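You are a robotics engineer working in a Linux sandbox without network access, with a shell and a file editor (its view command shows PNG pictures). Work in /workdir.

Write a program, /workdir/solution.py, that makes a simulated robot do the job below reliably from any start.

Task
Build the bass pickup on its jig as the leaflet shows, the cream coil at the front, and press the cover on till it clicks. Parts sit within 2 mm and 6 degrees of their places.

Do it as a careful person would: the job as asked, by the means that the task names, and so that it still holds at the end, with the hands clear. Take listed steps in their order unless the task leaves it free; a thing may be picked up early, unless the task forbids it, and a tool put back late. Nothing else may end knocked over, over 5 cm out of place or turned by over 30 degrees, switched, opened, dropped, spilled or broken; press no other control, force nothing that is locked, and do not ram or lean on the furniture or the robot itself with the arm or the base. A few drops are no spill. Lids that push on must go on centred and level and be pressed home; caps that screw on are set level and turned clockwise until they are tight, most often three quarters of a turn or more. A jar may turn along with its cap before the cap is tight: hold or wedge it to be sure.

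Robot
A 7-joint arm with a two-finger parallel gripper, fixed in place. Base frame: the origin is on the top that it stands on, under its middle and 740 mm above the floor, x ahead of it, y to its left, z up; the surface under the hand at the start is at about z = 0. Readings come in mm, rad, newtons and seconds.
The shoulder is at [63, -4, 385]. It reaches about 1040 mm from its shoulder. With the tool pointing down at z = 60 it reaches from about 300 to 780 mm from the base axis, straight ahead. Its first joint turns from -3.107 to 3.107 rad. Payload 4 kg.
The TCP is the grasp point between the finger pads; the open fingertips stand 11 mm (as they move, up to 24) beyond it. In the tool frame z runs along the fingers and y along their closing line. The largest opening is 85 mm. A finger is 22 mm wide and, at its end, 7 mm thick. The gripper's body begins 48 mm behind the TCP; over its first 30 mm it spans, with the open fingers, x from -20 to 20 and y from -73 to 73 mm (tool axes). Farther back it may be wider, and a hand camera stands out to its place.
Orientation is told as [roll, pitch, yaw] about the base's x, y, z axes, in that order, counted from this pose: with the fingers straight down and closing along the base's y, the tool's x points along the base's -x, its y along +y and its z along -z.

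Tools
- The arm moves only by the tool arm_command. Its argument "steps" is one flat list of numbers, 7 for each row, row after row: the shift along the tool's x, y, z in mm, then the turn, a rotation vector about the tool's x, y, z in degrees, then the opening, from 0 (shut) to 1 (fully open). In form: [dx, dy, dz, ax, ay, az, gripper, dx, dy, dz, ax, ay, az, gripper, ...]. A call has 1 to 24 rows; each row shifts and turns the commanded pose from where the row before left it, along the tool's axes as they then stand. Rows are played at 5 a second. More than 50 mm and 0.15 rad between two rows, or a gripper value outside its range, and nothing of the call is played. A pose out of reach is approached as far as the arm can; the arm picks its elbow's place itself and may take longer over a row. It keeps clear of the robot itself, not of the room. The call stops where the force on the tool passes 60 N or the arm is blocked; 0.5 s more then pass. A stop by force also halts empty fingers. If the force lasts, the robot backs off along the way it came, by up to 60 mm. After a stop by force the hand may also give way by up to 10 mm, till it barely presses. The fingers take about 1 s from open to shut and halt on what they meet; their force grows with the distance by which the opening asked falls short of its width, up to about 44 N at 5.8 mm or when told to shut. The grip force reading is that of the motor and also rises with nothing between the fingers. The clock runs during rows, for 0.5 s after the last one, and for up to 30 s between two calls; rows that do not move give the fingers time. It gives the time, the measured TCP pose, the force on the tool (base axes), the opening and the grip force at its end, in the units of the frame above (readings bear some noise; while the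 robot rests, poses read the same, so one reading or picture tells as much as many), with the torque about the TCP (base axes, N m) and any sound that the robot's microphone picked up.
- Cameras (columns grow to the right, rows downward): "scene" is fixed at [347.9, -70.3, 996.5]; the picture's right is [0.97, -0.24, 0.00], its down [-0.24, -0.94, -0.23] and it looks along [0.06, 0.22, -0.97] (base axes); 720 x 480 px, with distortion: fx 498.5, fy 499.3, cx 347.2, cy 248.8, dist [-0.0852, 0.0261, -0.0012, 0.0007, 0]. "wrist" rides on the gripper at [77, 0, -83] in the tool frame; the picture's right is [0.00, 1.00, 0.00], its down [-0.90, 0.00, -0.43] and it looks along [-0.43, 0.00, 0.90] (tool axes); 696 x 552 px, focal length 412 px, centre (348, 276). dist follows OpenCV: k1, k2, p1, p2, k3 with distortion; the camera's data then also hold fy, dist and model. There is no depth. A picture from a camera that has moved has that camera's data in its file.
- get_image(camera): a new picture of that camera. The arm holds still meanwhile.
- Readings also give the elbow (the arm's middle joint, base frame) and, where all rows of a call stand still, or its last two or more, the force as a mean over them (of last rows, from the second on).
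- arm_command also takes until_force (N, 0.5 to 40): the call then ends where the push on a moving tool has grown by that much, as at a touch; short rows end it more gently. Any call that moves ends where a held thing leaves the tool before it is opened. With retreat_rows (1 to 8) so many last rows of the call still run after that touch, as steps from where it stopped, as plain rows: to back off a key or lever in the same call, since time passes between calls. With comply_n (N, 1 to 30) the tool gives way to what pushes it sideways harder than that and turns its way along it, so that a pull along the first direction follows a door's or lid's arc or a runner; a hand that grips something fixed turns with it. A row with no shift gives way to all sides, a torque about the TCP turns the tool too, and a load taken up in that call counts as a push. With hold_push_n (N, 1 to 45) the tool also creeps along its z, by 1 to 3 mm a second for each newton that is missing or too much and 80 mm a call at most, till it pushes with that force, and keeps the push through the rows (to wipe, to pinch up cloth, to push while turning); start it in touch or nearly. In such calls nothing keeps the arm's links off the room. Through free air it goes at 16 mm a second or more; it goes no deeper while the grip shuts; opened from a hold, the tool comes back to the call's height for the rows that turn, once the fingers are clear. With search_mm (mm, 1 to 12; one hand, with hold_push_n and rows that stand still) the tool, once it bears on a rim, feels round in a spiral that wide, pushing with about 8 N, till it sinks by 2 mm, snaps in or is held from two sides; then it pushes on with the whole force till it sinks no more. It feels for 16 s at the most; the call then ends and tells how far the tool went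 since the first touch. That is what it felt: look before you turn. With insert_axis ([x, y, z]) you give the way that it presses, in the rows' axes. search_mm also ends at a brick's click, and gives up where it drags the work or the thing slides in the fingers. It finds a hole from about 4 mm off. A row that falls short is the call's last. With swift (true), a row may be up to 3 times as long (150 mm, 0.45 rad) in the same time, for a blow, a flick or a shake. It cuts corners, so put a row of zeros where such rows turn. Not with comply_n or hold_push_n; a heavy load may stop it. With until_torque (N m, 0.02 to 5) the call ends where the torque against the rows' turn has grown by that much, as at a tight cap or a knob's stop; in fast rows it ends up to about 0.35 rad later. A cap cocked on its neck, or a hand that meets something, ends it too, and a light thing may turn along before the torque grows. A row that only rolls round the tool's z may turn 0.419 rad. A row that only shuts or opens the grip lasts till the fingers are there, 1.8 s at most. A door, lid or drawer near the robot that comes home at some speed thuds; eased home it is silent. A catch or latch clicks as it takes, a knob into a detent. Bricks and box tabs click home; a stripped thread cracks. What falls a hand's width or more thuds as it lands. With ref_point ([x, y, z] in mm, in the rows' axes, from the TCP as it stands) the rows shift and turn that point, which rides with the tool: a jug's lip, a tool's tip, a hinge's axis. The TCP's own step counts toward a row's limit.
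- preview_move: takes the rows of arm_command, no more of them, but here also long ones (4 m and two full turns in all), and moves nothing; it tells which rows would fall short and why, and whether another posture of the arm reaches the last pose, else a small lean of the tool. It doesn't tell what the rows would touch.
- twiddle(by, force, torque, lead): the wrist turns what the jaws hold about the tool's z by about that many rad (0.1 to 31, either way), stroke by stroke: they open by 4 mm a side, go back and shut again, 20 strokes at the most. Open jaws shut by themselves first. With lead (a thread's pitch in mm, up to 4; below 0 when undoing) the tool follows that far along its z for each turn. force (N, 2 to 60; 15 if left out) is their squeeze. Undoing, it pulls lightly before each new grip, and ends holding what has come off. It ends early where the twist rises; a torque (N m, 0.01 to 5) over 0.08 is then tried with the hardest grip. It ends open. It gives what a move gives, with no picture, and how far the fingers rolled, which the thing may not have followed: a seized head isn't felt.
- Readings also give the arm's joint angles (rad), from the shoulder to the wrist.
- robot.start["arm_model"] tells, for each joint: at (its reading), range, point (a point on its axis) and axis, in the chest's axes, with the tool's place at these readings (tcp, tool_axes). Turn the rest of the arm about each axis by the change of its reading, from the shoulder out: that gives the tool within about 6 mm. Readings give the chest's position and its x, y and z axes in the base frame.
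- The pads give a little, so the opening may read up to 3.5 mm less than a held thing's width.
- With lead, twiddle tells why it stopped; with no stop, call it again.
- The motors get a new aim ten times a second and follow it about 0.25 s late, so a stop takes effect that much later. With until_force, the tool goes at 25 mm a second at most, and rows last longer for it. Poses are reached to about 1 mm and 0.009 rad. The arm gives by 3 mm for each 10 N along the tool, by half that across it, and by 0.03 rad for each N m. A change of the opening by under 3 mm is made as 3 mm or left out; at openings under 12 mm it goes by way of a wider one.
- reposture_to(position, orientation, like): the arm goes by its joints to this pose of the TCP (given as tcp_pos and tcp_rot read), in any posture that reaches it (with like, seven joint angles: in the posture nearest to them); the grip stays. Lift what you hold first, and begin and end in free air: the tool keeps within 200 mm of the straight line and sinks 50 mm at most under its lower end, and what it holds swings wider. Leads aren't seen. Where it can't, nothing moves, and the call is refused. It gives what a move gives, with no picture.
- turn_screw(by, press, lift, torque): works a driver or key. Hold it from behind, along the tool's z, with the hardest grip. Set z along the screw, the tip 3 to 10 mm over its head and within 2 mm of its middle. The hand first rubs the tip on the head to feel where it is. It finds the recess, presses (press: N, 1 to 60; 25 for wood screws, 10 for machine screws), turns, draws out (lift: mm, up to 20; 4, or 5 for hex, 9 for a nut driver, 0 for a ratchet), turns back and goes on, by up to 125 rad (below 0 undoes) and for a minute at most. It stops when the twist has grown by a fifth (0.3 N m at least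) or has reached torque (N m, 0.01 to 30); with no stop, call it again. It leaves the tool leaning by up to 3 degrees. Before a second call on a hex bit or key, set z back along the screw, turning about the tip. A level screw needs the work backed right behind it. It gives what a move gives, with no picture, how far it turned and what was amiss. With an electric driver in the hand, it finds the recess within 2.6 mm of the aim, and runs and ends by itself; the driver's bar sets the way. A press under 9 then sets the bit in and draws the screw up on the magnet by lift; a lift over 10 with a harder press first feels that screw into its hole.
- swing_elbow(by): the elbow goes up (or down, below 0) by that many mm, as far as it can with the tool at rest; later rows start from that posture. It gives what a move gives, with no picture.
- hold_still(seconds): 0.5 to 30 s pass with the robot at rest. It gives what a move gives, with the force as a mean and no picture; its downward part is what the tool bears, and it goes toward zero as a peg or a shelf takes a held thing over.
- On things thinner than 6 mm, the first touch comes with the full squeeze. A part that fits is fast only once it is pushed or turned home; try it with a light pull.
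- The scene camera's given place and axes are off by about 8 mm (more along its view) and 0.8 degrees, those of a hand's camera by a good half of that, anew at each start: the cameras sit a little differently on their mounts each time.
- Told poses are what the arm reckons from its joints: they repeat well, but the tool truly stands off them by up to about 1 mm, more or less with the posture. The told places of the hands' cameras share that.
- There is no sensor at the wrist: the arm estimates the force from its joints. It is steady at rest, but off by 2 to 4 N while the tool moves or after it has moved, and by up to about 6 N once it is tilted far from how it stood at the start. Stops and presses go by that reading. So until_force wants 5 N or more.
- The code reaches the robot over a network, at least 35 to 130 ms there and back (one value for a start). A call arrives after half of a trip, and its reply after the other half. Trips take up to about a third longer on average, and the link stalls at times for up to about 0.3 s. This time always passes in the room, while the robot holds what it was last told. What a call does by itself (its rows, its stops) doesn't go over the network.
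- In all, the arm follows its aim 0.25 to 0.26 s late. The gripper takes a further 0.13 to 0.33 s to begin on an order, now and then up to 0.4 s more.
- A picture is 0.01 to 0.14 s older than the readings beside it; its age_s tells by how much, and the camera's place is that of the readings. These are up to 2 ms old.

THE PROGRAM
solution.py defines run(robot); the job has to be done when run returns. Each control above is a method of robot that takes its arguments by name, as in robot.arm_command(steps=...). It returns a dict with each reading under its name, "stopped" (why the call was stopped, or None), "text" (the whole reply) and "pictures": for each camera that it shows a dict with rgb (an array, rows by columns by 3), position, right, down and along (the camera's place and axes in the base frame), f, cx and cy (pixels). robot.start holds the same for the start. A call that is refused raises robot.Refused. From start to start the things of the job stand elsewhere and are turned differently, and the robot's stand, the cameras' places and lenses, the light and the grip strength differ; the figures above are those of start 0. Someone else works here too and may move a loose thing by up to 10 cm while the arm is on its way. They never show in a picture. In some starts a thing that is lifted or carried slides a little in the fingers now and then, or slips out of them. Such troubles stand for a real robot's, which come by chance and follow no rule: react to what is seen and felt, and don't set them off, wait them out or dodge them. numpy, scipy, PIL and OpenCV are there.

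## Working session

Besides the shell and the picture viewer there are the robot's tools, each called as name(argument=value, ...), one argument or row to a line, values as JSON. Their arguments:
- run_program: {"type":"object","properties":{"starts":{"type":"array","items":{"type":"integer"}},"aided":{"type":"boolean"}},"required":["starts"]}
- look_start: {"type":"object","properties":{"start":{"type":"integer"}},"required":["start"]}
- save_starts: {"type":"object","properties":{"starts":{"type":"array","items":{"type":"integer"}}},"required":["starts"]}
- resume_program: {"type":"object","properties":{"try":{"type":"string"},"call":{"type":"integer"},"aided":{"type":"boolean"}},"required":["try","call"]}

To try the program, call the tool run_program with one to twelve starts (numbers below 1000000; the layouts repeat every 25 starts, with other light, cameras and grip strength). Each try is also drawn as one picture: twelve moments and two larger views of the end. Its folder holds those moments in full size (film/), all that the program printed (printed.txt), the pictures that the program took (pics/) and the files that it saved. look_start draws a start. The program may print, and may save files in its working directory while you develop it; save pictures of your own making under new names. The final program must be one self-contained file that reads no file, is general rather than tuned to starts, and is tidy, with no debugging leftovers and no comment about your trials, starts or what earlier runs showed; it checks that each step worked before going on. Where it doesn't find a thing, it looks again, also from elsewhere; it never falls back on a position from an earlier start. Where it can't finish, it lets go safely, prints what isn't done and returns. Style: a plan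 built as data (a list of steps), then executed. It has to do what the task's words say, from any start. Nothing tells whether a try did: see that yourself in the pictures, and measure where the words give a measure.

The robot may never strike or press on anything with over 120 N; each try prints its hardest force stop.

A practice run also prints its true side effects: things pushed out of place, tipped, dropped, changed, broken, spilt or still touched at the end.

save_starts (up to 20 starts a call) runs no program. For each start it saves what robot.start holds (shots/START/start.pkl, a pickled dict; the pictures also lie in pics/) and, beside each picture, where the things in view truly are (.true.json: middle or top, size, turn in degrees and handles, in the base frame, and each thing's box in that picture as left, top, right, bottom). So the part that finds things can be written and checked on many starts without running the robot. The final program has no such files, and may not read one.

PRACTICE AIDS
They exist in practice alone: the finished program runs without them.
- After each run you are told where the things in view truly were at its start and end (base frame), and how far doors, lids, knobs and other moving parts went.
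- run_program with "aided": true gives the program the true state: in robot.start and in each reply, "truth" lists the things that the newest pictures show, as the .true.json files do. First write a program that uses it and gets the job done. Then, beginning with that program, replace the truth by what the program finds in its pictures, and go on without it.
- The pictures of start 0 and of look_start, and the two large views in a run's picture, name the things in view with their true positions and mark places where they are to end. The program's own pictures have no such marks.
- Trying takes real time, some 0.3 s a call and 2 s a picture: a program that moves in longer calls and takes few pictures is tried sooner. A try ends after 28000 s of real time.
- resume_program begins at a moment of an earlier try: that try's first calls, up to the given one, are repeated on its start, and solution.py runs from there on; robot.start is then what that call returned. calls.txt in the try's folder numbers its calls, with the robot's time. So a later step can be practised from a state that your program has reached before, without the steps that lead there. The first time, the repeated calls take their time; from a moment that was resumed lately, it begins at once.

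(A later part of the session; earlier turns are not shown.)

```bash
cd /workdir && cat dev/ORDER && wc -l dev/*.py && cat dev/mk.sh && cat dev/job.py
```

```text
core kin vis0 shapes vis1 fit find arm bench grasp job
   124 dev/arm.py
    40 dev/base.py
    96 dev/bench.py
    97 dev/core.py
   142 dev/core_old.py
    12 dev/e1.py
    28 dev/e2.py
    24 dev/e3.py
    27 dev/e4.py
    23 dev/e5.py
     8 dev/ed.py
   191 dev/find.py
    87 dev/fit.py
   161 dev/grasp.py
    34 dev/inj.py
   525 dev/job.py
   102 dev/kin.py
    66 dev/lib.py
    59 dev/meas.py
    13 dev/mont.py
    18 dev/rs.py
    36 dev/s1.py
    56 dev/shapes.py
   152 dev/vis0.py
   156 dev/vis0_old.py
    67 dev/vis1.py
    16 dev/x1.py
    13 dev/x2.py
    13 dev/x3.py
  2386 total
#!/bin/bash
cd /workdir/dev; for n in $(cat ORDER) "$@"; do cat $n.py; done > ../solution.py; python -m py_compile ../solution.py && wc -l ../solution.py


# ---------------------------------------------------------------- the job

Step = namedtuple("Step", "text part base seat entry let_go way")
Step.__doc__ = """One part to fit: its seat in the frame of the part it goes on, the height over the seat at which it
first meets that part, the height at which the fingers must let go, and the way it goes in."""

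PLAN = [
    Step("base plate onto the jig's pins", "base plate", "jig", flat(0, 0, JIG_TOP), 9.5, 0, "lower"),
    Step("ceramic bar into the middle channel", "bar", "base plate", flat(0, 0, 3), 3, 0, "tuck_in"),
    Step("spacer into the front channel", "spacer", "base plate", flat(0, -20.9, 3), 3, 0, "tuck_in"),
    Step("spacer into the back channel", "spacer", "base plate", flat(0, 20.9, 3), 3, 0, "tuck_in"),
    Step("cream coil onto the front posts", "cream coil", "base plate", flat(0, -ROW, 13), 6, 0, "lower"),
    Step("black coil onto the back posts", "black coil", "base plate", flat(0, ROW, 13), 6, 3.4, "lower"),
    *(Step(f"pole piece into hole {k + 1} of the {coil}", "pole piece", coil, flat(x, 0, -10), 21, 10.5, "lower")
      for coil in ("cream coil", "black coil") for k, x in enumerate(HOLES)),
    Step("cover on till it clicks", "cover", "base plate", flat(0, 0, 3), 21, 0, "snap_on"),
]

TRIES = 14
CARRY = 58.0
TOP, RIM_OPENING, TIP_ALLOWANCE = 23.0, 42.0, 0.8
REGISTERED = np.array([0.8, 0.8, 0.5, 0.001, 0.001, 0.002])
SETTLED = np.array([0.35, 0.35, 0.15, 0.001, 0.001, 0.005])
ON_SEAT = np.array([0.5, 0.35, 3.0, 0.006, 0.04, 0.006])
IN_HOLE = np.array([0.15, 0.15, 3.0, 0.002, 0.002, 0.002])
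NUDGES = [(0, 0), (-0.7, 0), (0.7, 0), (0, 0.6), (0, -0.6), (-1.4, 0), (1.4, 0), (-0.8, 0.7), (-0.8, -0.7), (0.8, 0.7),
          (0.8, -0.7), (-2.2, 0), (2.2, 0)]

# A strip goes into its channel by one corner: that corner's offset toward the end wall, toward the side wall and
# upward, and how much of the sideways and of the lengthwise tilt is left.
TUCK = [(-2.0, -1.6, 5.5, 1, 1), (-2.0, -1.6, -0.3, 1, 1), (3.5, -1.6, -0.3, 1, 1), (3.5, -1.6, -0.8, 1, 0),
        (1.0, 3.5, -1.5, 1, 0), (0.5, 3.0, -2.0, 0, 0), (0, 0, -3.5, 0, 0)]


def facing(pose, frame):
    """Of a pose and its half turn, the one that points the way of the frame."""
    return pose if pose.rot[:, 0] @ frame.rot[:, 0] > 0 else pose @ flat(0, 0, 0, math.pi)


def handiest(tools):
    """Of several tool poses, the one that leaves the last joint farthest from its ends."""
    return min(tools, key=lambda tool: abs(polar(tool)[5] + math.pi))


class Builder:
    def __init__(self, robot):
        self.robot = robot
        self.arm = Arm(robot)
        self.bench = Bench()
        self.held = self.taken = self.grasp = self.amiss = None
        self.unchecked = False
        self.perches = {}
        self.doubted_spots, self.empty_spots = [], []
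        self.lucky_nudges = {}
        self.surveys = 0

    # ---- getting about

    def travel(self, goal, first=(), then=()):
        if self.arm.joints[5] < 0:
            self.carry(from_polar(azimuth(self.arm.pose.pos), 420, OVER_ALL + 90, 0, 0, polar(self.arm.pose)[5]))
            self.arm.unflip()
            trace('unflipped', self.arm.joints)  #dbg
        self.carry(goal, first, then)

    def carry(self, goal, first=(), then=()):
        arm = self.arm
        hanging = tip_reach(min(first, default=arm.width)) if self.held is None else 42.0
        height = OVER_ALL if self.bench.leaflet is None else CARRY + hanging
        rows = self.bench.route(arm.aim, goal, arm.joints[6], max(arm.opening, arm.width), height)
        if rows is None:
            raise Setback("no free way for the arm")
        arm.glide([*first, *rows, *then])
        arm.raise_elbow()

    def view_of(self, target, distance, twist=-180, lean=0):
        """A list with a picture of the target, or an empty one if the camera cannot get there."""
        tool = self.bench.viewpoint(target, distance, rad(twist), rad(lean))
        try:
            if tool is not None:
                self.travel(tool)
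                return [self.arm.look()]
        except Setback as setback:
            trace('view_of', setback)  #dbg
            pass
        return []

    # ---- looking round

    def find_jig(self):
        """Finds the jig from high up: where the scene camera suggests it, and failing that all round the arm."""
        scene = View(self.robot.get_image(camera="scene")["pictures"]["scene"])
        guesses = [pose.pos for _, pose in Chart([scene], flat(200, 0), 700, 850, 2.5).search(JIG, keep=2, apart=60)]
        guesses += [from_polar(rad(bearing), 500, 0, 0, 0, 0).pos for bearing in range(-120, 121, 30)]
        for guess in guesses:
            views = self.view_of(guess, 410)
            for score, jig in Chart(views, flat(*guess[:2]), 260, 260, 1.5).search(JIG, yaws=60):
                if score > 0.6:
                    return jig, views
        raise Setback("the jig is not in sight")

    def learn_bench(self):
        """Finds the jig, its front and the leaflet, calibrates the wrist camera on the jig, and lists the parts."""
        bench = self.bench
        jig, views = self.find_jig()
        jig = fit(JIG, jig, views)[0]
        if print_on(views[0], jig, 1) > print_on(views[0], jig, -1):
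            jig = jig @ flat(0, 0, 0, math.pi)
        views += self.view_of(jig((0, 150, 0)), 410)
        ground = jig(np.mgrid[-250:300:10, -150:170:10, 0:1].reshape(3, -1).T)
        bench.hue = np.median(tint_of(sample(views[0].image, views[0].project(ground[views[0].shows(ground)])[None]))[0], 0)[:2]
        feet = Chart(views, flat(*jig((30, 215, 0))[:2], 0, jig.yaw), 200, 70, 1.5).search(LEAFLET_FOOT, yaws=120)
        if not feet:
            raise Setback("the leaflet is not in sight")
        bench.jig, bench.leaflet, bench.leaflet_half = jig, facing(feet[0][1], jig), np.inf
        for twist, lean in ((-270, 0), (-225, 22), (-180, 0), (-135, -15), (-90, 0)):
            views += self.view_of(jig((0, 0, 20)), 190, twist, lean)
        wide = self.survey_views()
        showing = [view for view in views + wide if view.shows(jig.pos[None])[0]]
        jig, mount, score = calibrate(jig, self.arm.mount, showing)
        trace('jig', pp(jig), score, 'mount', pp(CAMERA.inv() @ mount), 'leaflet', pp(jig.inv() @ bench.leaflet), print_on(views[0], jig, 1), print_on(views[0], jig, -1))  #dbg
        if score < 0.5:
            raise Setback("the pictures of the jig do not agree")
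        felt = self.press(flat(*jig.pos, jig.yaw).raised(JIG_TOP), NARROW, 5) - TIP_ALLOWANCE
        trace('felt', felt, jig.pos[2] + felt)  #dbg
        jig, self.arm.mount, score = calibrate(jig.raised(felt * (abs(felt) < 3)), mount, showing, 0.02)
        trace('  again', pp(jig), score)  #dbg
        for view in wide:
            view.camera = view.tool @ self.arm.mount
        bench.jig = flat(*jig.pos, jig.yaw)
        bench.built = [Thing(Kind("jig", JIG, WOOD), jig)]
        bench.centre_leaflet(views + wide)
        trace('leaflet', pp(jig.inv() @ bench.leaflet))  #dbg
        self.take_stock(wide)

    def survey_views(self, shift=0.0):
        rows = (-165, -15, 135)
        return [view for k, u in enumerate((-220, -70, 80, 230)) for v in rows[::1 if k % 2 else -1]
                for view in self.view_of(self.bench.jig((u + shift, v + shift / 2, 0)), 290)]

    def take_stock(self, views, centre=None, radius=np.inf):
        """Lists the loose things anew: all of them, or those within a radius of a centre."""
        bench = self.bench
        frame = flat(*(bench.jig.pos if centre is None else centre)[:2], 0, bench.jig.yaw)

        def wanted(pos, reach=radius):
            return np.linalg.norm((pos - frame.pos)[:2]) < reach and bench.on_station(pos * (1, 1, 0), 3)[0] \
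                and bench.jig.inv()(pos)[0] > STATION_LEFT - 40 and not is_among(pos, self.empty_spots)

        bench.loose = [thing for thing in bench.loose if not wanted(thing.pose.pos, radius - 15)]
        chart = Chart(views, frame, min(400, radius + 60), min(310, radius + 60), 1.5)
        bench.loose += find_things(chart, bench.hue, bench.things, wanted, self.perches)
        for t in bench.loose: trace('   stock', t.kind.name, '%.2f' % t.score, pp(t.pose))  #dbg

    def look_round(self, centre):
        views = [view for s, t in ((1, 1), (1, -1), (-1, -1), (-1, 1)) for view in self.view_of(centre + (60 * s, 60 * t, 0), 260)]
        self.take_stock(views, centre, 150)

    def nearest(self, part):
        """The loose part of this name to take next, first any that lies on the work; looked for anew if none is known."""
        bench = self.bench
        for again in (False, True):
            if again:
                self.surveys += 1
                self.take_stock(self.survey_views(45.0 * (self.surveys % 3 - 1) or 20.0))
            parts = [thing for thing in bench.loose if thing.kind.part == part]
            if parts:
                return min(parts, key=lambda thing: (not bench.on_work(thing), len(thing.failed_grasps),
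                                                     thing.kind.name != part, np.linalg.norm(thing.pose.pos - bench.jig.pos)))
        raise Setback(f"no {part} is in sight")

    # ---- handling

    def holds_firmly(self):
        return self.grasp.direct and self.arm.width > self.grasp.width - 3.5

    def fetch(self, part):
        """Ends with a part of this name in the fingers, held so that it can be fitted."""
        for _ in range(4):
            if self.held is None:
                self.pick(self.nearest(part))
            elif self.held.kind.part != part or not self.holds_firmly():
                put = self.set_aside()
                self.pick(put if put.kind.part == part else self.nearest(part))
            if self.holds_firmly():
                return
        raise Setback(f"no firm hold on the {part}")

    def pick(self, thing, depth=0):
        """Takes a loose thing up, first setting aside the parts that are in the way."""
        looked = False
        for _ in range(6):
            grasp, blockers = choose_grasp(self.bench, thing)
            blockers = burdens(self.bench, thing) or blockers
            if blockers and depth < 2:
                trace('blocked by', blockers[0].kind.name)  #dbg
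                self.pick(blockers[0], depth + 1)
                self.set_aside()
                looked = False
            elif grasp is None:
                thing.failed_grasps.clear()
                raise Setback(f"no way to grasp the {thing.kind.name}", thing.pose.pos)
            elif looked:
                return self.take(thing, grasp)
            else:
                self.travel(backed_off(grasp.tool, 55))
                self.confirm(thing)
                looked = True
        raise Setback(f"the way to the {thing.kind.name} does not come free")

    def confirm(self, thing):
        """Checks from close by that the thing is still there; one that a second round of pictures shows is believed."""
        seen = find_again(thing, self.arm.look(), self.bench.hue, self.bench.besides(thing))
        if seen is not None:
            thing.pose = facing(seen.pose, thing.pose)
        elif not is_among(thing.pose.pos, self.doubted_spots):
            self.doubted_spots.append(thing.pose.pos)
            raise Setback(f"the {thing.kind.name} is not where it was", thing.pose.pos)

    def take(self, thing, grasp):
        arm = self.arm
        trace('take', thing.kind.name, 'tool', pp(grasp.tool @ Pose(rot=DOWN)), 'held', pp(grasp.held), grasp.width, grasp.opening, grasp.direct)  #dbg
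        self.travel(backed_off(grasp.tool, 55), [grasp.opening], [backed_off(grasp.tool, 30)])
        arm.feel(line(arm.aim, Pose(grasp.tool.pos, arm.aim.rot), 4.0), 9)
        if np.linalg.norm(arm.pose.pos - grasp.tool.pos) < (4.5 if thing.kind.toppled else 2.5):
            shut = grasp.width - 8 if grasp.width > 20 else 0.0
            arm.move([shut, shut])
            trace('  shut', pp(arm.pose.inv() @ grasp.tool), arm.width, arm.reply['grasp_force'])  #dbg
            grasp = as_felt(grasp, arm.width)
            if max(EMPTY, grasp.width - 3.5) < arm.width < grasp.width + 2:
                self.bench.loose.remove(thing)
                slip = (arm.pose.inv() @ grasp.tool).pos * (1, 0, 1)
                self.held, self.taken, self.grasp = Thing(grasp.kind, grasp.held.shifted(slip)), thing, grasp
                return arm.move([0.0, *through([arm.aim, *lifted(arm.aim)], 10.0)])
            if is_among(thing.pose.pos, self.doubted_spots) and arm.width < shut + EMPTY:
                self.empty_spots.append(thing.pose.pos)
        trace('  miss', pp(arm.pose.inv() @ grasp.tool), arm.width)  #dbg
        thing.failed_grasps.append(grasp.tool)
        arm.move([grasp.opening, *line(arm.aim, backed_off(arm.aim, 55), 15.0)])
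        raise Setback(f"the fingers missed the {thing.kind.name}", thing.pose.pos if len(thing.failed_grasps) % 2 == 0 else None)

    def measure_held(self):
        """Corrects where the held thing sits in the fingers, and gives the picture."""
        view = self.arm.look()
        pose, score = find_in_hand(self.held, view, self.arm.width)
        trace('  held', pp(self.held.pose.inv() @ pose), '%.2f' % score)  #dbg
        if self.arm.width < EMPTY:
            raise Setback(f"the {self.held.kind.name} has left the fingers")
        if score > 0.3:
            self.held.pose = pose
        return view

    def let_go(self, spare):
        arm = self.arm
        thing = Thing(self.held.kind, arm.pose @ self.held.pose)
        self.held = None
        rest = arm.relaxed()
        arm.move([rest, rest, max(NARROW, self.grasp.width + spare), *line(rest, rest.raised(12), 4.0),
                  *line(rest.raised(12), backed_off(rest.raised(12), 40), 20.0), FULL_OPENING])
        return thing

    def set_aside(self):
        """Puts the held thing down, level, on a free part of the table; failing that, back where it came from."""
        arm, held = self.arm, self.held
        self.measure_held()
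        place, tool = free_place(self.bench, held.kind, held.pose, self.grasp.width, arm.pose.pos * (1, 1, 0))
        trace('aside', place and pp(place))  #dbg
        tool = tool or self.grasp.tool
        self.travel(tool.raised(12))
        arm.feel(line(arm.aim, arm.aim.raised(-15), 1.5), 5)
        trace('  down', arm.pose.pos - tool.pos, arm.force)  #dbg
        thing = self.let_go(10)
        if place is None:
            self.taken.failed_grasps.append(tool)
            self.bench.loose.append(self.taken)
            raise Setback("no free place on the table")
        thing.pose = flat(*thing.pose.pos[:2], place.pos[2], thing.pose.yaw)
        self.bench.loose.append(thing)
        return thing

    def recover(self):
        """Gets the hand free after a setback, and looks round where something is amiss or has slipped out."""
        arm = self.arm
        if self.held is not None:
            place = arm.lately
            arm.play([0.0, 0.0])
            if arm.width < EMPTY:
                trace('LOST', self.held.kind.name, place, arm.pose.pos)  #dbg
                self.held, self.amiss = None, place
        start = arm.relaxed()
        clear = start.raised(max(0.0, 110.0 - start.pos[2]))
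        arm.move([*line(arm.aim, start), *line(start, clear, 15.0), FULL_OPENING if self.held is None else 0.0])
        if self.amiss is not None and self.held is None:
            self.look_round(self.amiss * (1, 1, 0))
            self.amiss = None

    # ---- fitting

    def base_of(self, step):
        return next(thing for thing in self.bench.built if thing.kind.name == step.base)

    def seat_of(self, step, view=None, in_view=()):
        """Where the part of this step belongs: as reckoned, or as one picture shows it."""
        bench, base = self.bench, self.base_of(step)
        if view is None:
            return base.pose @ step.seat
        jig = bench.built[0]
        seen = fit(JIG, jig.pose, [view], REGISTERED, [*bench.besides(jig), *in_view])[0]
        pose, score = fit(base.shape, seen @ jig.pose.inv() @ base.pose, [view], SETTLED,
                          [*bench.besides(base), *in_view], (4, 2.5, 1.5))
        trace('  base', (seen.pos - jig.pose.pos), pp(base.pose.inv() @ pose), '%.2f' % score)  #dbg
        return pose @ step.seat

    def tool_for(self, seat):
        """The tool pose that puts the held part on its seat, the best way round."""
        ways = 12 if self.held.shape is POLE else 2
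        tools = [seat @ flat(0, 0, 0, 2 * math.pi * k / ways) @ self.held.pose.inv() for k in range(ways)]
        return min(tools, key=lambda tool: (not self.bench.allows(tool, self.grasp.width), abs(polar(tool)[5] + math.pi)))

    def aim_at(self, step):
        """Hovers over the seat and measures, in one picture, the held part and its seat; gives the seat and the tool."""
        self.arm.clicked = False
        seat = self.seat_of(step)
        self.unchecked, self.perches = True, {step.part: (seat.pos[2], seat.pos[2] + step.entry)}
        self.travel(self.tool_for(seat).raised(step.entry + 8))
        view = self.measure_held()
        if not self.holds_firmly():
            raise Setback(f"the {step.part} has shifted in the fingers")
        seat = self.seat_of(step, view, [Thing(self.held.kind, view.tool @ self.held.pose)])
        checkpoint(self, step)  #dbg
        return seat, self.tool_for(seat)

    def enter(self, step, tool, slack, force):
        """Lowers the held part with a light force; where it meets an edge, lifts it and tries a little to the side."""
        arm = self.arm
        height = step.entry + 3.0
        lucky = self.lucky_nudges.get(step.part, (0, 0))
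        for nudge in [lucky] + [nudge for nudge in NUDGES if nudge != lucky]:
            shifted = tool.shifted(flat(0, 0, 0, tool.yaw)((*nudge, 0)))
            arm.glide(line(arm.aim, shifted.raised(height)))
            bottom = arm.aim.raised((step.let_go or -3.5) - height)
            entered = arm.aim.raised(max(-6.0, bottom.pos[2] - arm.aim.pos[2] + 1.5))
            arm.feel(line(arm.aim, entered, 1.5) + line(entered, bottom, 3.0), force)
            height = arm.pose.pos[2] - tool.pos[2]
            trace('  peck', nudge, arm.pose.pos - tool.pos, arm.force)  #dbg
            if not self.holds_firmly():
                break
            if height < step.let_go + slack:
                self.lucky_nudges[step.part] = nudge
                return
            height += 2.5
        self.give_up_hold()

    def give_up_hold(self):
        """A part that does not go in is put down and taken anew."""
        self.grasp = self.grasp._replace(direct=False)
        raise Setback(f"the {self.held.kind.part} does not go in")

    def lower(self, step, seat, tool):
        self.enter(step, tool, 1.6, 9 if self.held.shape is PLATE else 7)
        return self.let_go(4.5)

    def tuck_in(self, step, seat, tool):
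        """Dips one corner of the held strip into its channel, slides it to the walls and levels it there."""
        half = self.held.shape.boxes[0, 1]
        end = math.copysign(1, seat.inv()(tool.pos)[0])
        side = math.copysign(1, step.seat.pos[1])
        corner = Pose((end * half[0], side * half[1], 0))
        roll = math.atan(1.6 / (2 * half[1] - 0.5)) if half[1] > 3 else rad(16)
        poses = [seat @ corner @ Pose((end * x, side * y, z), turn([-side * roll * rolled, end * rad(2.5) * pitched, 0]))
                 @ corner.inv() @ seat.inv() @ tool for x, y, z, rolled, pitched in TUCK]
        self.arm.glide(line(self.arm.aim, poses[0].raised(3)) + poses[:1])
        self.arm.move(through(poses, 2.0) + poses[-1:])
        trace('  tucked', self.arm.pose.pos - tool.pos, self.arm.force)  #dbg
        if self.arm.pose.pos[2] - tool.pos[2] > 2.2:
            self.give_up_hold()
        return self.let_go(4.5)

    def snap_on(self, step, seat, tool):
        """Pushes the cover down till it clicks; if it slides in the grip first, the fingertips press on its rim."""
        arm = self.arm
        self.enter(step, tool, 2.2, 7)
        for _ in range(9):
            if not arm.clicked and arm.pose.pos[2] > tool.pos[2] - 1.5:
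                arm.move([arm.aim.raised(-2)] * 2)
                trace('  push', arm.pose.pos - tool.pos, arm.force)  #dbg
        thing = self.let_go(4.5)
        if not arm.clicked:
            self.press(seat.raised(TOP), RIM_OPENING, 42)
        return thing

    def press(self, top, opening, force):
        """Presses on a face with the fingertips till the force is there or it clicks; tells how high the face was felt."""
        arm = self.arm
        tool = handiest([top @ flat(0, 0, tip_reach(opening), yaw) @ Pose(rot=DOWN) for yaw in (0, math.pi)])
        self.travel(tool.raised(16), [opening])
        arm.feel(line(arm.aim, tool.raised(-3), 1.5), 7)
        for _ in range(2 + force // 5):
            arm.move([arm.aim.raised(-2.5)] * 2)
            trace('  press', arm.pose.pos - tool.pos, arm.force)  #dbg
            if arm.clicked or arm.force[2] > force:
                break
        felt = arm.pose.pos[2] - tool.pos[2]
        arm.move([*line(arm.aim, tool.raised(40), 10.0), FULL_OPENING])
        return felt

    def look_at_work(self, across):
        """A slanting picture of the work from beside the jig or from its end."""
        tools = [self.bench.jig @ flat(0, 0, 95, rad(yaw + 90 * across)) @ Pose(rot=DOWN) @ Pose((40, 0, 0)) for yaw in (0, 180)]
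        self.travel(handiest(tools))
        return self.arm.look()

    def is_seated(self, step, view, leeway=2.0):
        """Whether the picture shows the part of this step down on its seat."""
        kind = KINDS[step.part]
        seat = self.seat_of(step, view, [Thing(kind, self.seat_of(step))])
        upright = kind.shape is POLE
        guesses = [seat @ Pose((0, 0, rise), turn([0, pitch * rise / 40, 0])) for rise in (0, 1.5, 3, 6)
                   for pitch in ((0, 1, -1) if 0 < rise < 6 and not upright else (0,))]
        pose, score = best_fit(kind.shape, guesses, [view], IN_HOLE if upright else ON_SEAT, self.bench.built, (4, 2.5, 1.5), doubt=0.01)
        foot = corners_of(kind.shape.boxes[:1])[0, ::2]
        off = seat.inv()(pose(foot)) - foot
        trace('  seated', pp(seat.inv() @ pose), '%.2f' % score, np.abs(off).max(0))  #dbg
        return score > 0.25 and (off < (1.8, 1.5, 1.5)).all() and (off > (-1.8, -1.5, -2.5)).all() \
            and tint_fits(Thing(kind, pose), [view], self.bench.hue, self.bench.built, leeway)

    def inspect(self, step):
        """Tells whether the part sits, by its click or by a picture from either of two sides; gives the pictures too."""
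        views, seated = [], self.arm.clicked and step.way == "snap_on"
        for across in (True, False):
            if not seated:
                views.append(self.look_at_work(across))
                seated = step.way != "snap_on" and self.is_seated(step, views[-1])
        self.unchecked = False
        return seated, views

    def fell_into_place(self, step):
        """Whether a part that was over the work, and now is neither held nor lying about, has found its seat."""
        needed = sum(later.part == step.part for later in PLAN[PLAN.index(step):])
        if not self.unchecked or self.held or sum(thing.kind.part == step.part for thing in self.bench.loose) >= needed:
            return False
        seated = self.arm.clicked if step.way == "snap_on" else \
            all(self.is_seated(step, self.look_at_work(across), 1.2) for across in (True, False))
        self.unchecked = False
        return seated

    def do_step(self, step):
        bench = self.bench
        if not self.fell_into_place(step):
            self.fetch(step.part)
            thing = getattr(self, step.way)(step, *self.aim_at(step))
            seated, views = self.inspect(step)
            if not seated and thing.shape is POLE:
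                self.press(self.seat_of(step).raised(TOP), 0.0, 8)
                seated, views = self.inspect(step)
            if not seated:
                guesses = along(thing.pose) + along(self.seat_of(step))
                thing.pose, thing.score = best_fit(thing.shape, guesses, views, ANYHOW, bench.things)
                trace('  astray', pp(self.seat_of(step).inv() @ thing.pose), '%.2f' % thing.score)  #dbg
                if thing.score < 0.45 or step.part == "spacer":
                    self.unchecked = True
                    raise Setback(f"the {step.part} is not on its seat", bench.jig.pos)
                bench.loose.append(thing)
                raise Setback(f"the {step.part} does not sit right")
        bench.built.append(Thing(KINDS[step.part], self.seat_of(step)))
        self.perches = {}

    def attempt(self, action, *args):
        """Tells whether an action went through."""
        try:
            action(*args)
        except Setback as setback:
            trace('SETBACK', setback)  #dbg
            self.amiss = self.amiss if setback.place is None else setback.place
        except self.robot.Refused:
            import traceback; trace('SETBACK refused', traceback.format_exc()[-300:])  #dbg
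            self.arm.aim = self.arm.pose
        else:
            return True
        return False

    def persist(self, action, *args):
        """Tries an action till it works; tells whether it did."""
        for _ in range(TRIES):
            if self.attempt(action, *args):
                return True
            if not self.attempt(self.recover):
                self.attempt(self.recover)
        return False

    def withdraw(self):
        """Leaves nothing in the fingers and lifts the hand clear."""
        if self.held is not None:
            self.set_aside()
        self.arm.move(line(self.arm.aim, self.arm.aim.raised(max(0.0, 200.0 - self.arm.aim.pos[2]))))


def is_among(pos, spots):
    return any(np.linalg.norm(pos - spot) < 4 for spot in spots)


def print_on(view, jig, side):
    """How much print shows on the strip of the jig's board on one side of its block."""
    points = jig(np.mgrid[30:42:1.0, -48:48:0.7, 11.4:12].reshape(3, 12, -1).T[..., [1, 0, 2]] * (1, side, 1))
    return np.abs(np.diff(tint_of(sample(view.image, view.project(points)))[..., 2], axis=0)).mean()


def run(robot):
    robot = Spy(robot)  #dbg
    builder = Builder(robot)
    steps = list(PLAN)
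    if builder.persist(builder.learn_bench):
        while steps and builder.persist(builder.do_step, steps[0]):
            trace('DONE', steps[0].text, builder.arm.reply['time'], 'call', robot.n)  #dbg
            steps.pop(0)
    builder.persist(builder.withdraw)
    print("Not done: " + "; ".join(step.text for step in steps) if steps else "The pickup is built.")
run_ = run  #dbg
def run(robot):  #dbg
    try: run_(robot)  #dbg
    except Exception:  #dbg
        import traceback; trace(traceback.format_exc()); print('CRASH')  #dbg
    pickle.dump(LOG, open('log.pkl', 'wb'))  #dbg
```

```bash
cd /workdir && cat dev/grasp.py
```

```text
# ---------------------------------------------------------------- choosing a grasp

Grip = namedtuple("Grip", "tip width cost yaw pitches skews final rights",
                  defaults=(0, (0, 8, -8, 16, -16, 24, -24, 32, -32, 40, -40, 48, -48), (0,), True, None))
Grip.__doc__ = """A way to hold a thing, in the thing's frame.

tip: the middle of the fingertips. yaw: the closing line's turn from y. pitches: how far the hand may lean about that
line. skews: how far it may come turned, to let the closing fingers swing the thing round. final: firm enough to fit
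the thing with. rights: the kind and frame that the thing gets when it is stood up. Angles are in degrees.
"""
Grasp = namedtuple("Grasp", "tool held kind width opening direct")
SKEWS = (0, 14, -14, 26, -26, 38, -38)


def across(width, tip, offsets, cost=0.0, **more):
    return [Grip((x, 0, tip), width, cost + 0.12 * abs(x), **more) for x in offsets]


def endwise(length, tip, offsets, cost):
    return [Grip((0, y, tip), length, cost + 0.3 * abs(y), 90, final=False) for y in offsets]


ASIDE = (0, 4, -4, 8, -8)
ALONG = (0, 8, -8, 16, -16, 24, -24)
GRIPS = {
    "base plate": [Grip((0, ROW * s, 8), 81.4, 0, 90) for s in SIDES]
    + [Grip((39.5 * s, 0, 8), 25.9, 6, skews=SKEWS[:3], final=False) for s in SIDES]
    + [Grip((39.5 * s, ROW * t, 8), 2.6, 8, yaw, final=False) for s, t in QUARTERS for yaw in range(40, 141, 10)]
    + across(54.7, -3.0, ALONG, 16, final=False) + across(54.7, -0.7, ALONG, 22, final=False),
    "bar": across(10, 4.8, ALONG, skews=SKEWS) + across(10, 6.8, ALONG, 6) + endwise(81, 2.0, ASIDE, 14),
    "spacer": across(4.9, 5.8, ALONG, skews=SKEWS) + across(4.9, 5.8, (32, -32, 40, -40), 6, final=False)
    + endwise(80.8, 4.0, ASIDE, 14),
    "leaning spacer": endwise(80.8, -1.0, ASIDE, 0),
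    "flat spacer": [Grip((0, 1.2 * s, -0.5), 80.8, 0, 90, (58 * s, 52 * s), final=False,
                         rights=("spacer", Pose((0, -4.95 * s, 2.45), turn([-s * math.pi / 2, 0, 0]))))
                    for s in SIDES]
    + endwise(80.8, -1.0, ASIDE, 16) + across(9.9, -1.0, ALONG + (34, -34), 26, skews=SKEWS, final=False),
    "cream coil": across(22.6, 2.5, ALONG, skews=SKEWS) + across(22.6, 7.0, ALONG, 3),
    "black coil": across(22.6, 7.7, ALONG) + across(22.6, 2.0, ALONG, skews=SKEWS, final=False),
    "pole piece": [Grip((0, 0, tip), 9.5, cost, yaw) for tip, cost in ((13.5, 0), (17, 4), (19.5, 10)) for yaw in range(0, 180, 10)],
    "lying pole piece": [Grip((6.0 * s, 0, 0.6), 9.5, 0, pitches=(55 * s, 45 * s, 35 * s), final=False,
                              rights=("pole piece", Pose((-11.5 * s, 0, 4.75), turn([0, s * math.pi / 2, 0]))))
                         for s in SIDES] + across(9.5, 0.5, (0, 6, -6, 12, -12), 20, skews=SKEWS, final=False)
    + endwise(23, 1.0, ASIDE, 23),
    "cover": across(54.6, 7.0, ALONG, skews=SKEWS[:5]) + across(54.6, 16.0, ALONG, 5)
    + [Grip((44.6 * s, 0, 10), 4.2, 10, 90, skews=SKEWS[:5], final=False) for s in SIDES],
}


def tool_on(grip, pitch, flip):
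    """The tool's pose in the thing's frame; when the hand leans, the lower corner of its fingertips keeps the height."""
    rot = turn_z(rad(grip.yaw)) @ turn([0, rad(pitch), 0]) @ turn_z(flip) @ DOWN
    corner = min(7.0, abs(pitch) / 4)
    anchor = (-math.copysign(corner, rot[2, 0]), 0, tip_reach(grip.width))
    return Pose(grip.tip - rot @ anchor + UP * (11 - corner) * math.sin(rad(abs(pitch))), rot)


def backed_off(tool, distance):
    return tool @ Pose((0, 0, -distance))


def lifted(tool):
    """The two poses by which a grasped thing leaves its place: straight up, then back along the fingers."""
    return [tool.raised(28), backed_off(tool.raised(28), 30)]


def grasp_options(thing):
    """All grasps of a thing that its grips allow, the most promising first, each with the room to keep round it."""
    options = []
    for grip in GRIPS.get(thing.kind.name, ()):
        for pitch, skew, flip in itertools.product(grip.pitches, grip.skews, (0, math.pi)):
            tool = thing.pose @ flat(*grip.tip[:2], 0, rad(skew)) @ flat(-grip.tip[0], -grip.tip[1]) @ tool_on(grip, pitch, flip)
            direct = grip.final and not skew and abs(pitch) <= 16
            cost = grip.cost + 12 * (not direct) + 0.2 * abs(skew) + abs(polar(tool)[5] + math.pi) \
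                + (0 if grip.rights else 0.2 * abs(pitch) + 4 * tool.tilt)
            name, frame = grip.rights or (thing.kind.name, flat(0, 0, 0, rad(grip.yaw) * (thing.shape is POLE)))
            held = tool_on(grip, pitch, flip).inv() @ frame
            if grip.rights and held.inv()(hand_skin(round(grip.width)))[:, 2].min() < 10:
                continue
            span = grip.width / math.cos(rad(skew)) + 22 * abs(math.tan(rad(skew)))
            for gap, margin, more_cost in ((6.0, 4.0, 0), (3.5, 2.0, 2), (2.0, 0.7, 7)):
                opening = max(NARROW, round(span + 2 * gap))
                if opening <= FULL_OPENING:
                    options.append((cost + more_cost, margin, skew, Grasp(tool, held, KINDS[name], grip.width, opening, direct)))
    return sorted(options, key=lambda option: option[0])


def choose_grasp(bench, thing, handy_only=False):
    """The best free grasp and no blockers; or else None and the parts that stand in the way of a good one.

    A handy grasp is one with which the thing can be fitted or stood up. For a toppled thing, the fingertips may touch
    what it lies on.
    """
    blockers = []
    for _, margin, skew, grasp in grasp_options(thing):
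        if handy_only and not grasp.direct and grasp.kind is thing.kind:
            continue
        tool = grasp.tool
        fingers = tool(finger_skin(grasp.width, grasp.opening))
        if thing.kind.toppled:
            fingers[:, 2] = np.maximum(fingers[:, 2], thing.pose.pos[2] + margin + 2.5)
        if fingers[:, 2].min() < bench.jig.pos[2] - 1.6 or any(
                np.linalg.norm(move.pos) < 6 and np.linalg.norm(rotvec(move.rot)) < 0.12
                for move in (tool.inv() @ failed for failed in thing.failed_grasps)):
            continue
        if not all(bench.allows(pose, grasp.opening) for pose in [tool, backed_off(tool, 55)] + lifted(tool)):
            continue
        hit = bench.hits(fingers, margin, thing) + bench.hits(tool(hand_skin(round(grasp.opening))), 8, thing)
        if skew:
            hit += bench.hits((tool @ grasp.held)(skin_of(thing.shape.boxes, 4.0)) + UP, 0.5, thing)
        if not hit:
            return (grasp, []) if grasp.direct or not blockers else (None, blockers)
        if grasp.direct and not blockers and all(other.kind.name in GRIPS and other in bench.loose for other in hit):
            blockers = hit
    return None, blockers


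def as_felt(grasp, width):
    """A spacer that lies askew may roll either way between the closing fingers; their opening tells which.

    One that leans is taken as flat, as it will lie when it is put down.
    """
    if grasp.kind.shape is LEANING_SPACER:
        return grasp._replace(kind=KINDS["flat spacer"], held=grasp.held @ flat(0, 0, -2.2))
    if grasp.kind.part == "spacer" and grasp.width < 20 and (width > 7.5) != (grasp.width > 7.5):
        return grasp._replace(kind=KINDS["flat spacer" if width > 7.5 else "spacer"], width=14.8 - grasp.width, direct=False)
    return grasp


def burdens(bench, thing):
    """The parts that lie on a thing or stand in it."""
    def rests_on(other):
        points = thing.pose.inv()(other.pose(skin_of(other.shape.boxes, 3.0)))
        above = points[points[:, 2] > thing.shape.boxes[0, 1, 2] + 1] * (1, 1, 0) + (0, 0, 0.5)
        return inside(thing.shape.boxes, above).any()
    return [other for other in bench.loose if other is not thing and other.kind.name in GRIPS and rests_on(other)]


def free_place(bench, kind, held, width, near):
    """A level pose on the table, with room round it and in easy reach, and the tool pose that sets the thing down there."""
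    spots = [bench.jig((u, v, 0)) for u in range(-200, 301, 20) for v in range(-200, 161, 20)]
    outline = skin_of(kind.shape.boxes, 6.0) * (1, 1, 0.1)
    opening = min(FULL_OPENING, round(width + 12))
    fingers = finger_skin(width, opening)
    over = max(0.0, -held.inv()(fingers)[:, 2].min())
    for room in (34, 22, 12):
        for spot in sorted(spots, key=lambda spot: np.linalg.norm(spot - near)):
            if not 400 < np.linalg.norm(spot[:2] - AXIS) < 620:
                continue
            for yaw in (0, 180, 30, -30, 150, -150, 60, -60, 120, -120, 90, -90):
                pose = flat(*spot, azimuth(spot) + rad(yaw))
                tool = (pose @ held.inv()).raised(over)
                if not bench.on_station(pose(outline), 50).all() or bench.hits(pose(outline), room):
                    continue
                if abs(polar(tool)[5] + math.pi) < 1.9 and all(bench.allows(one, opening) for one in [tool] + lifted(tool)) \
                        and not bench.hits(tool(np.vstack([fingers, hand_skin(opening)])), 6) \
                        and choose_grasp(bench, Thing(kind, pose), True)[0]:
                    return pose, tool
    return None, None
```

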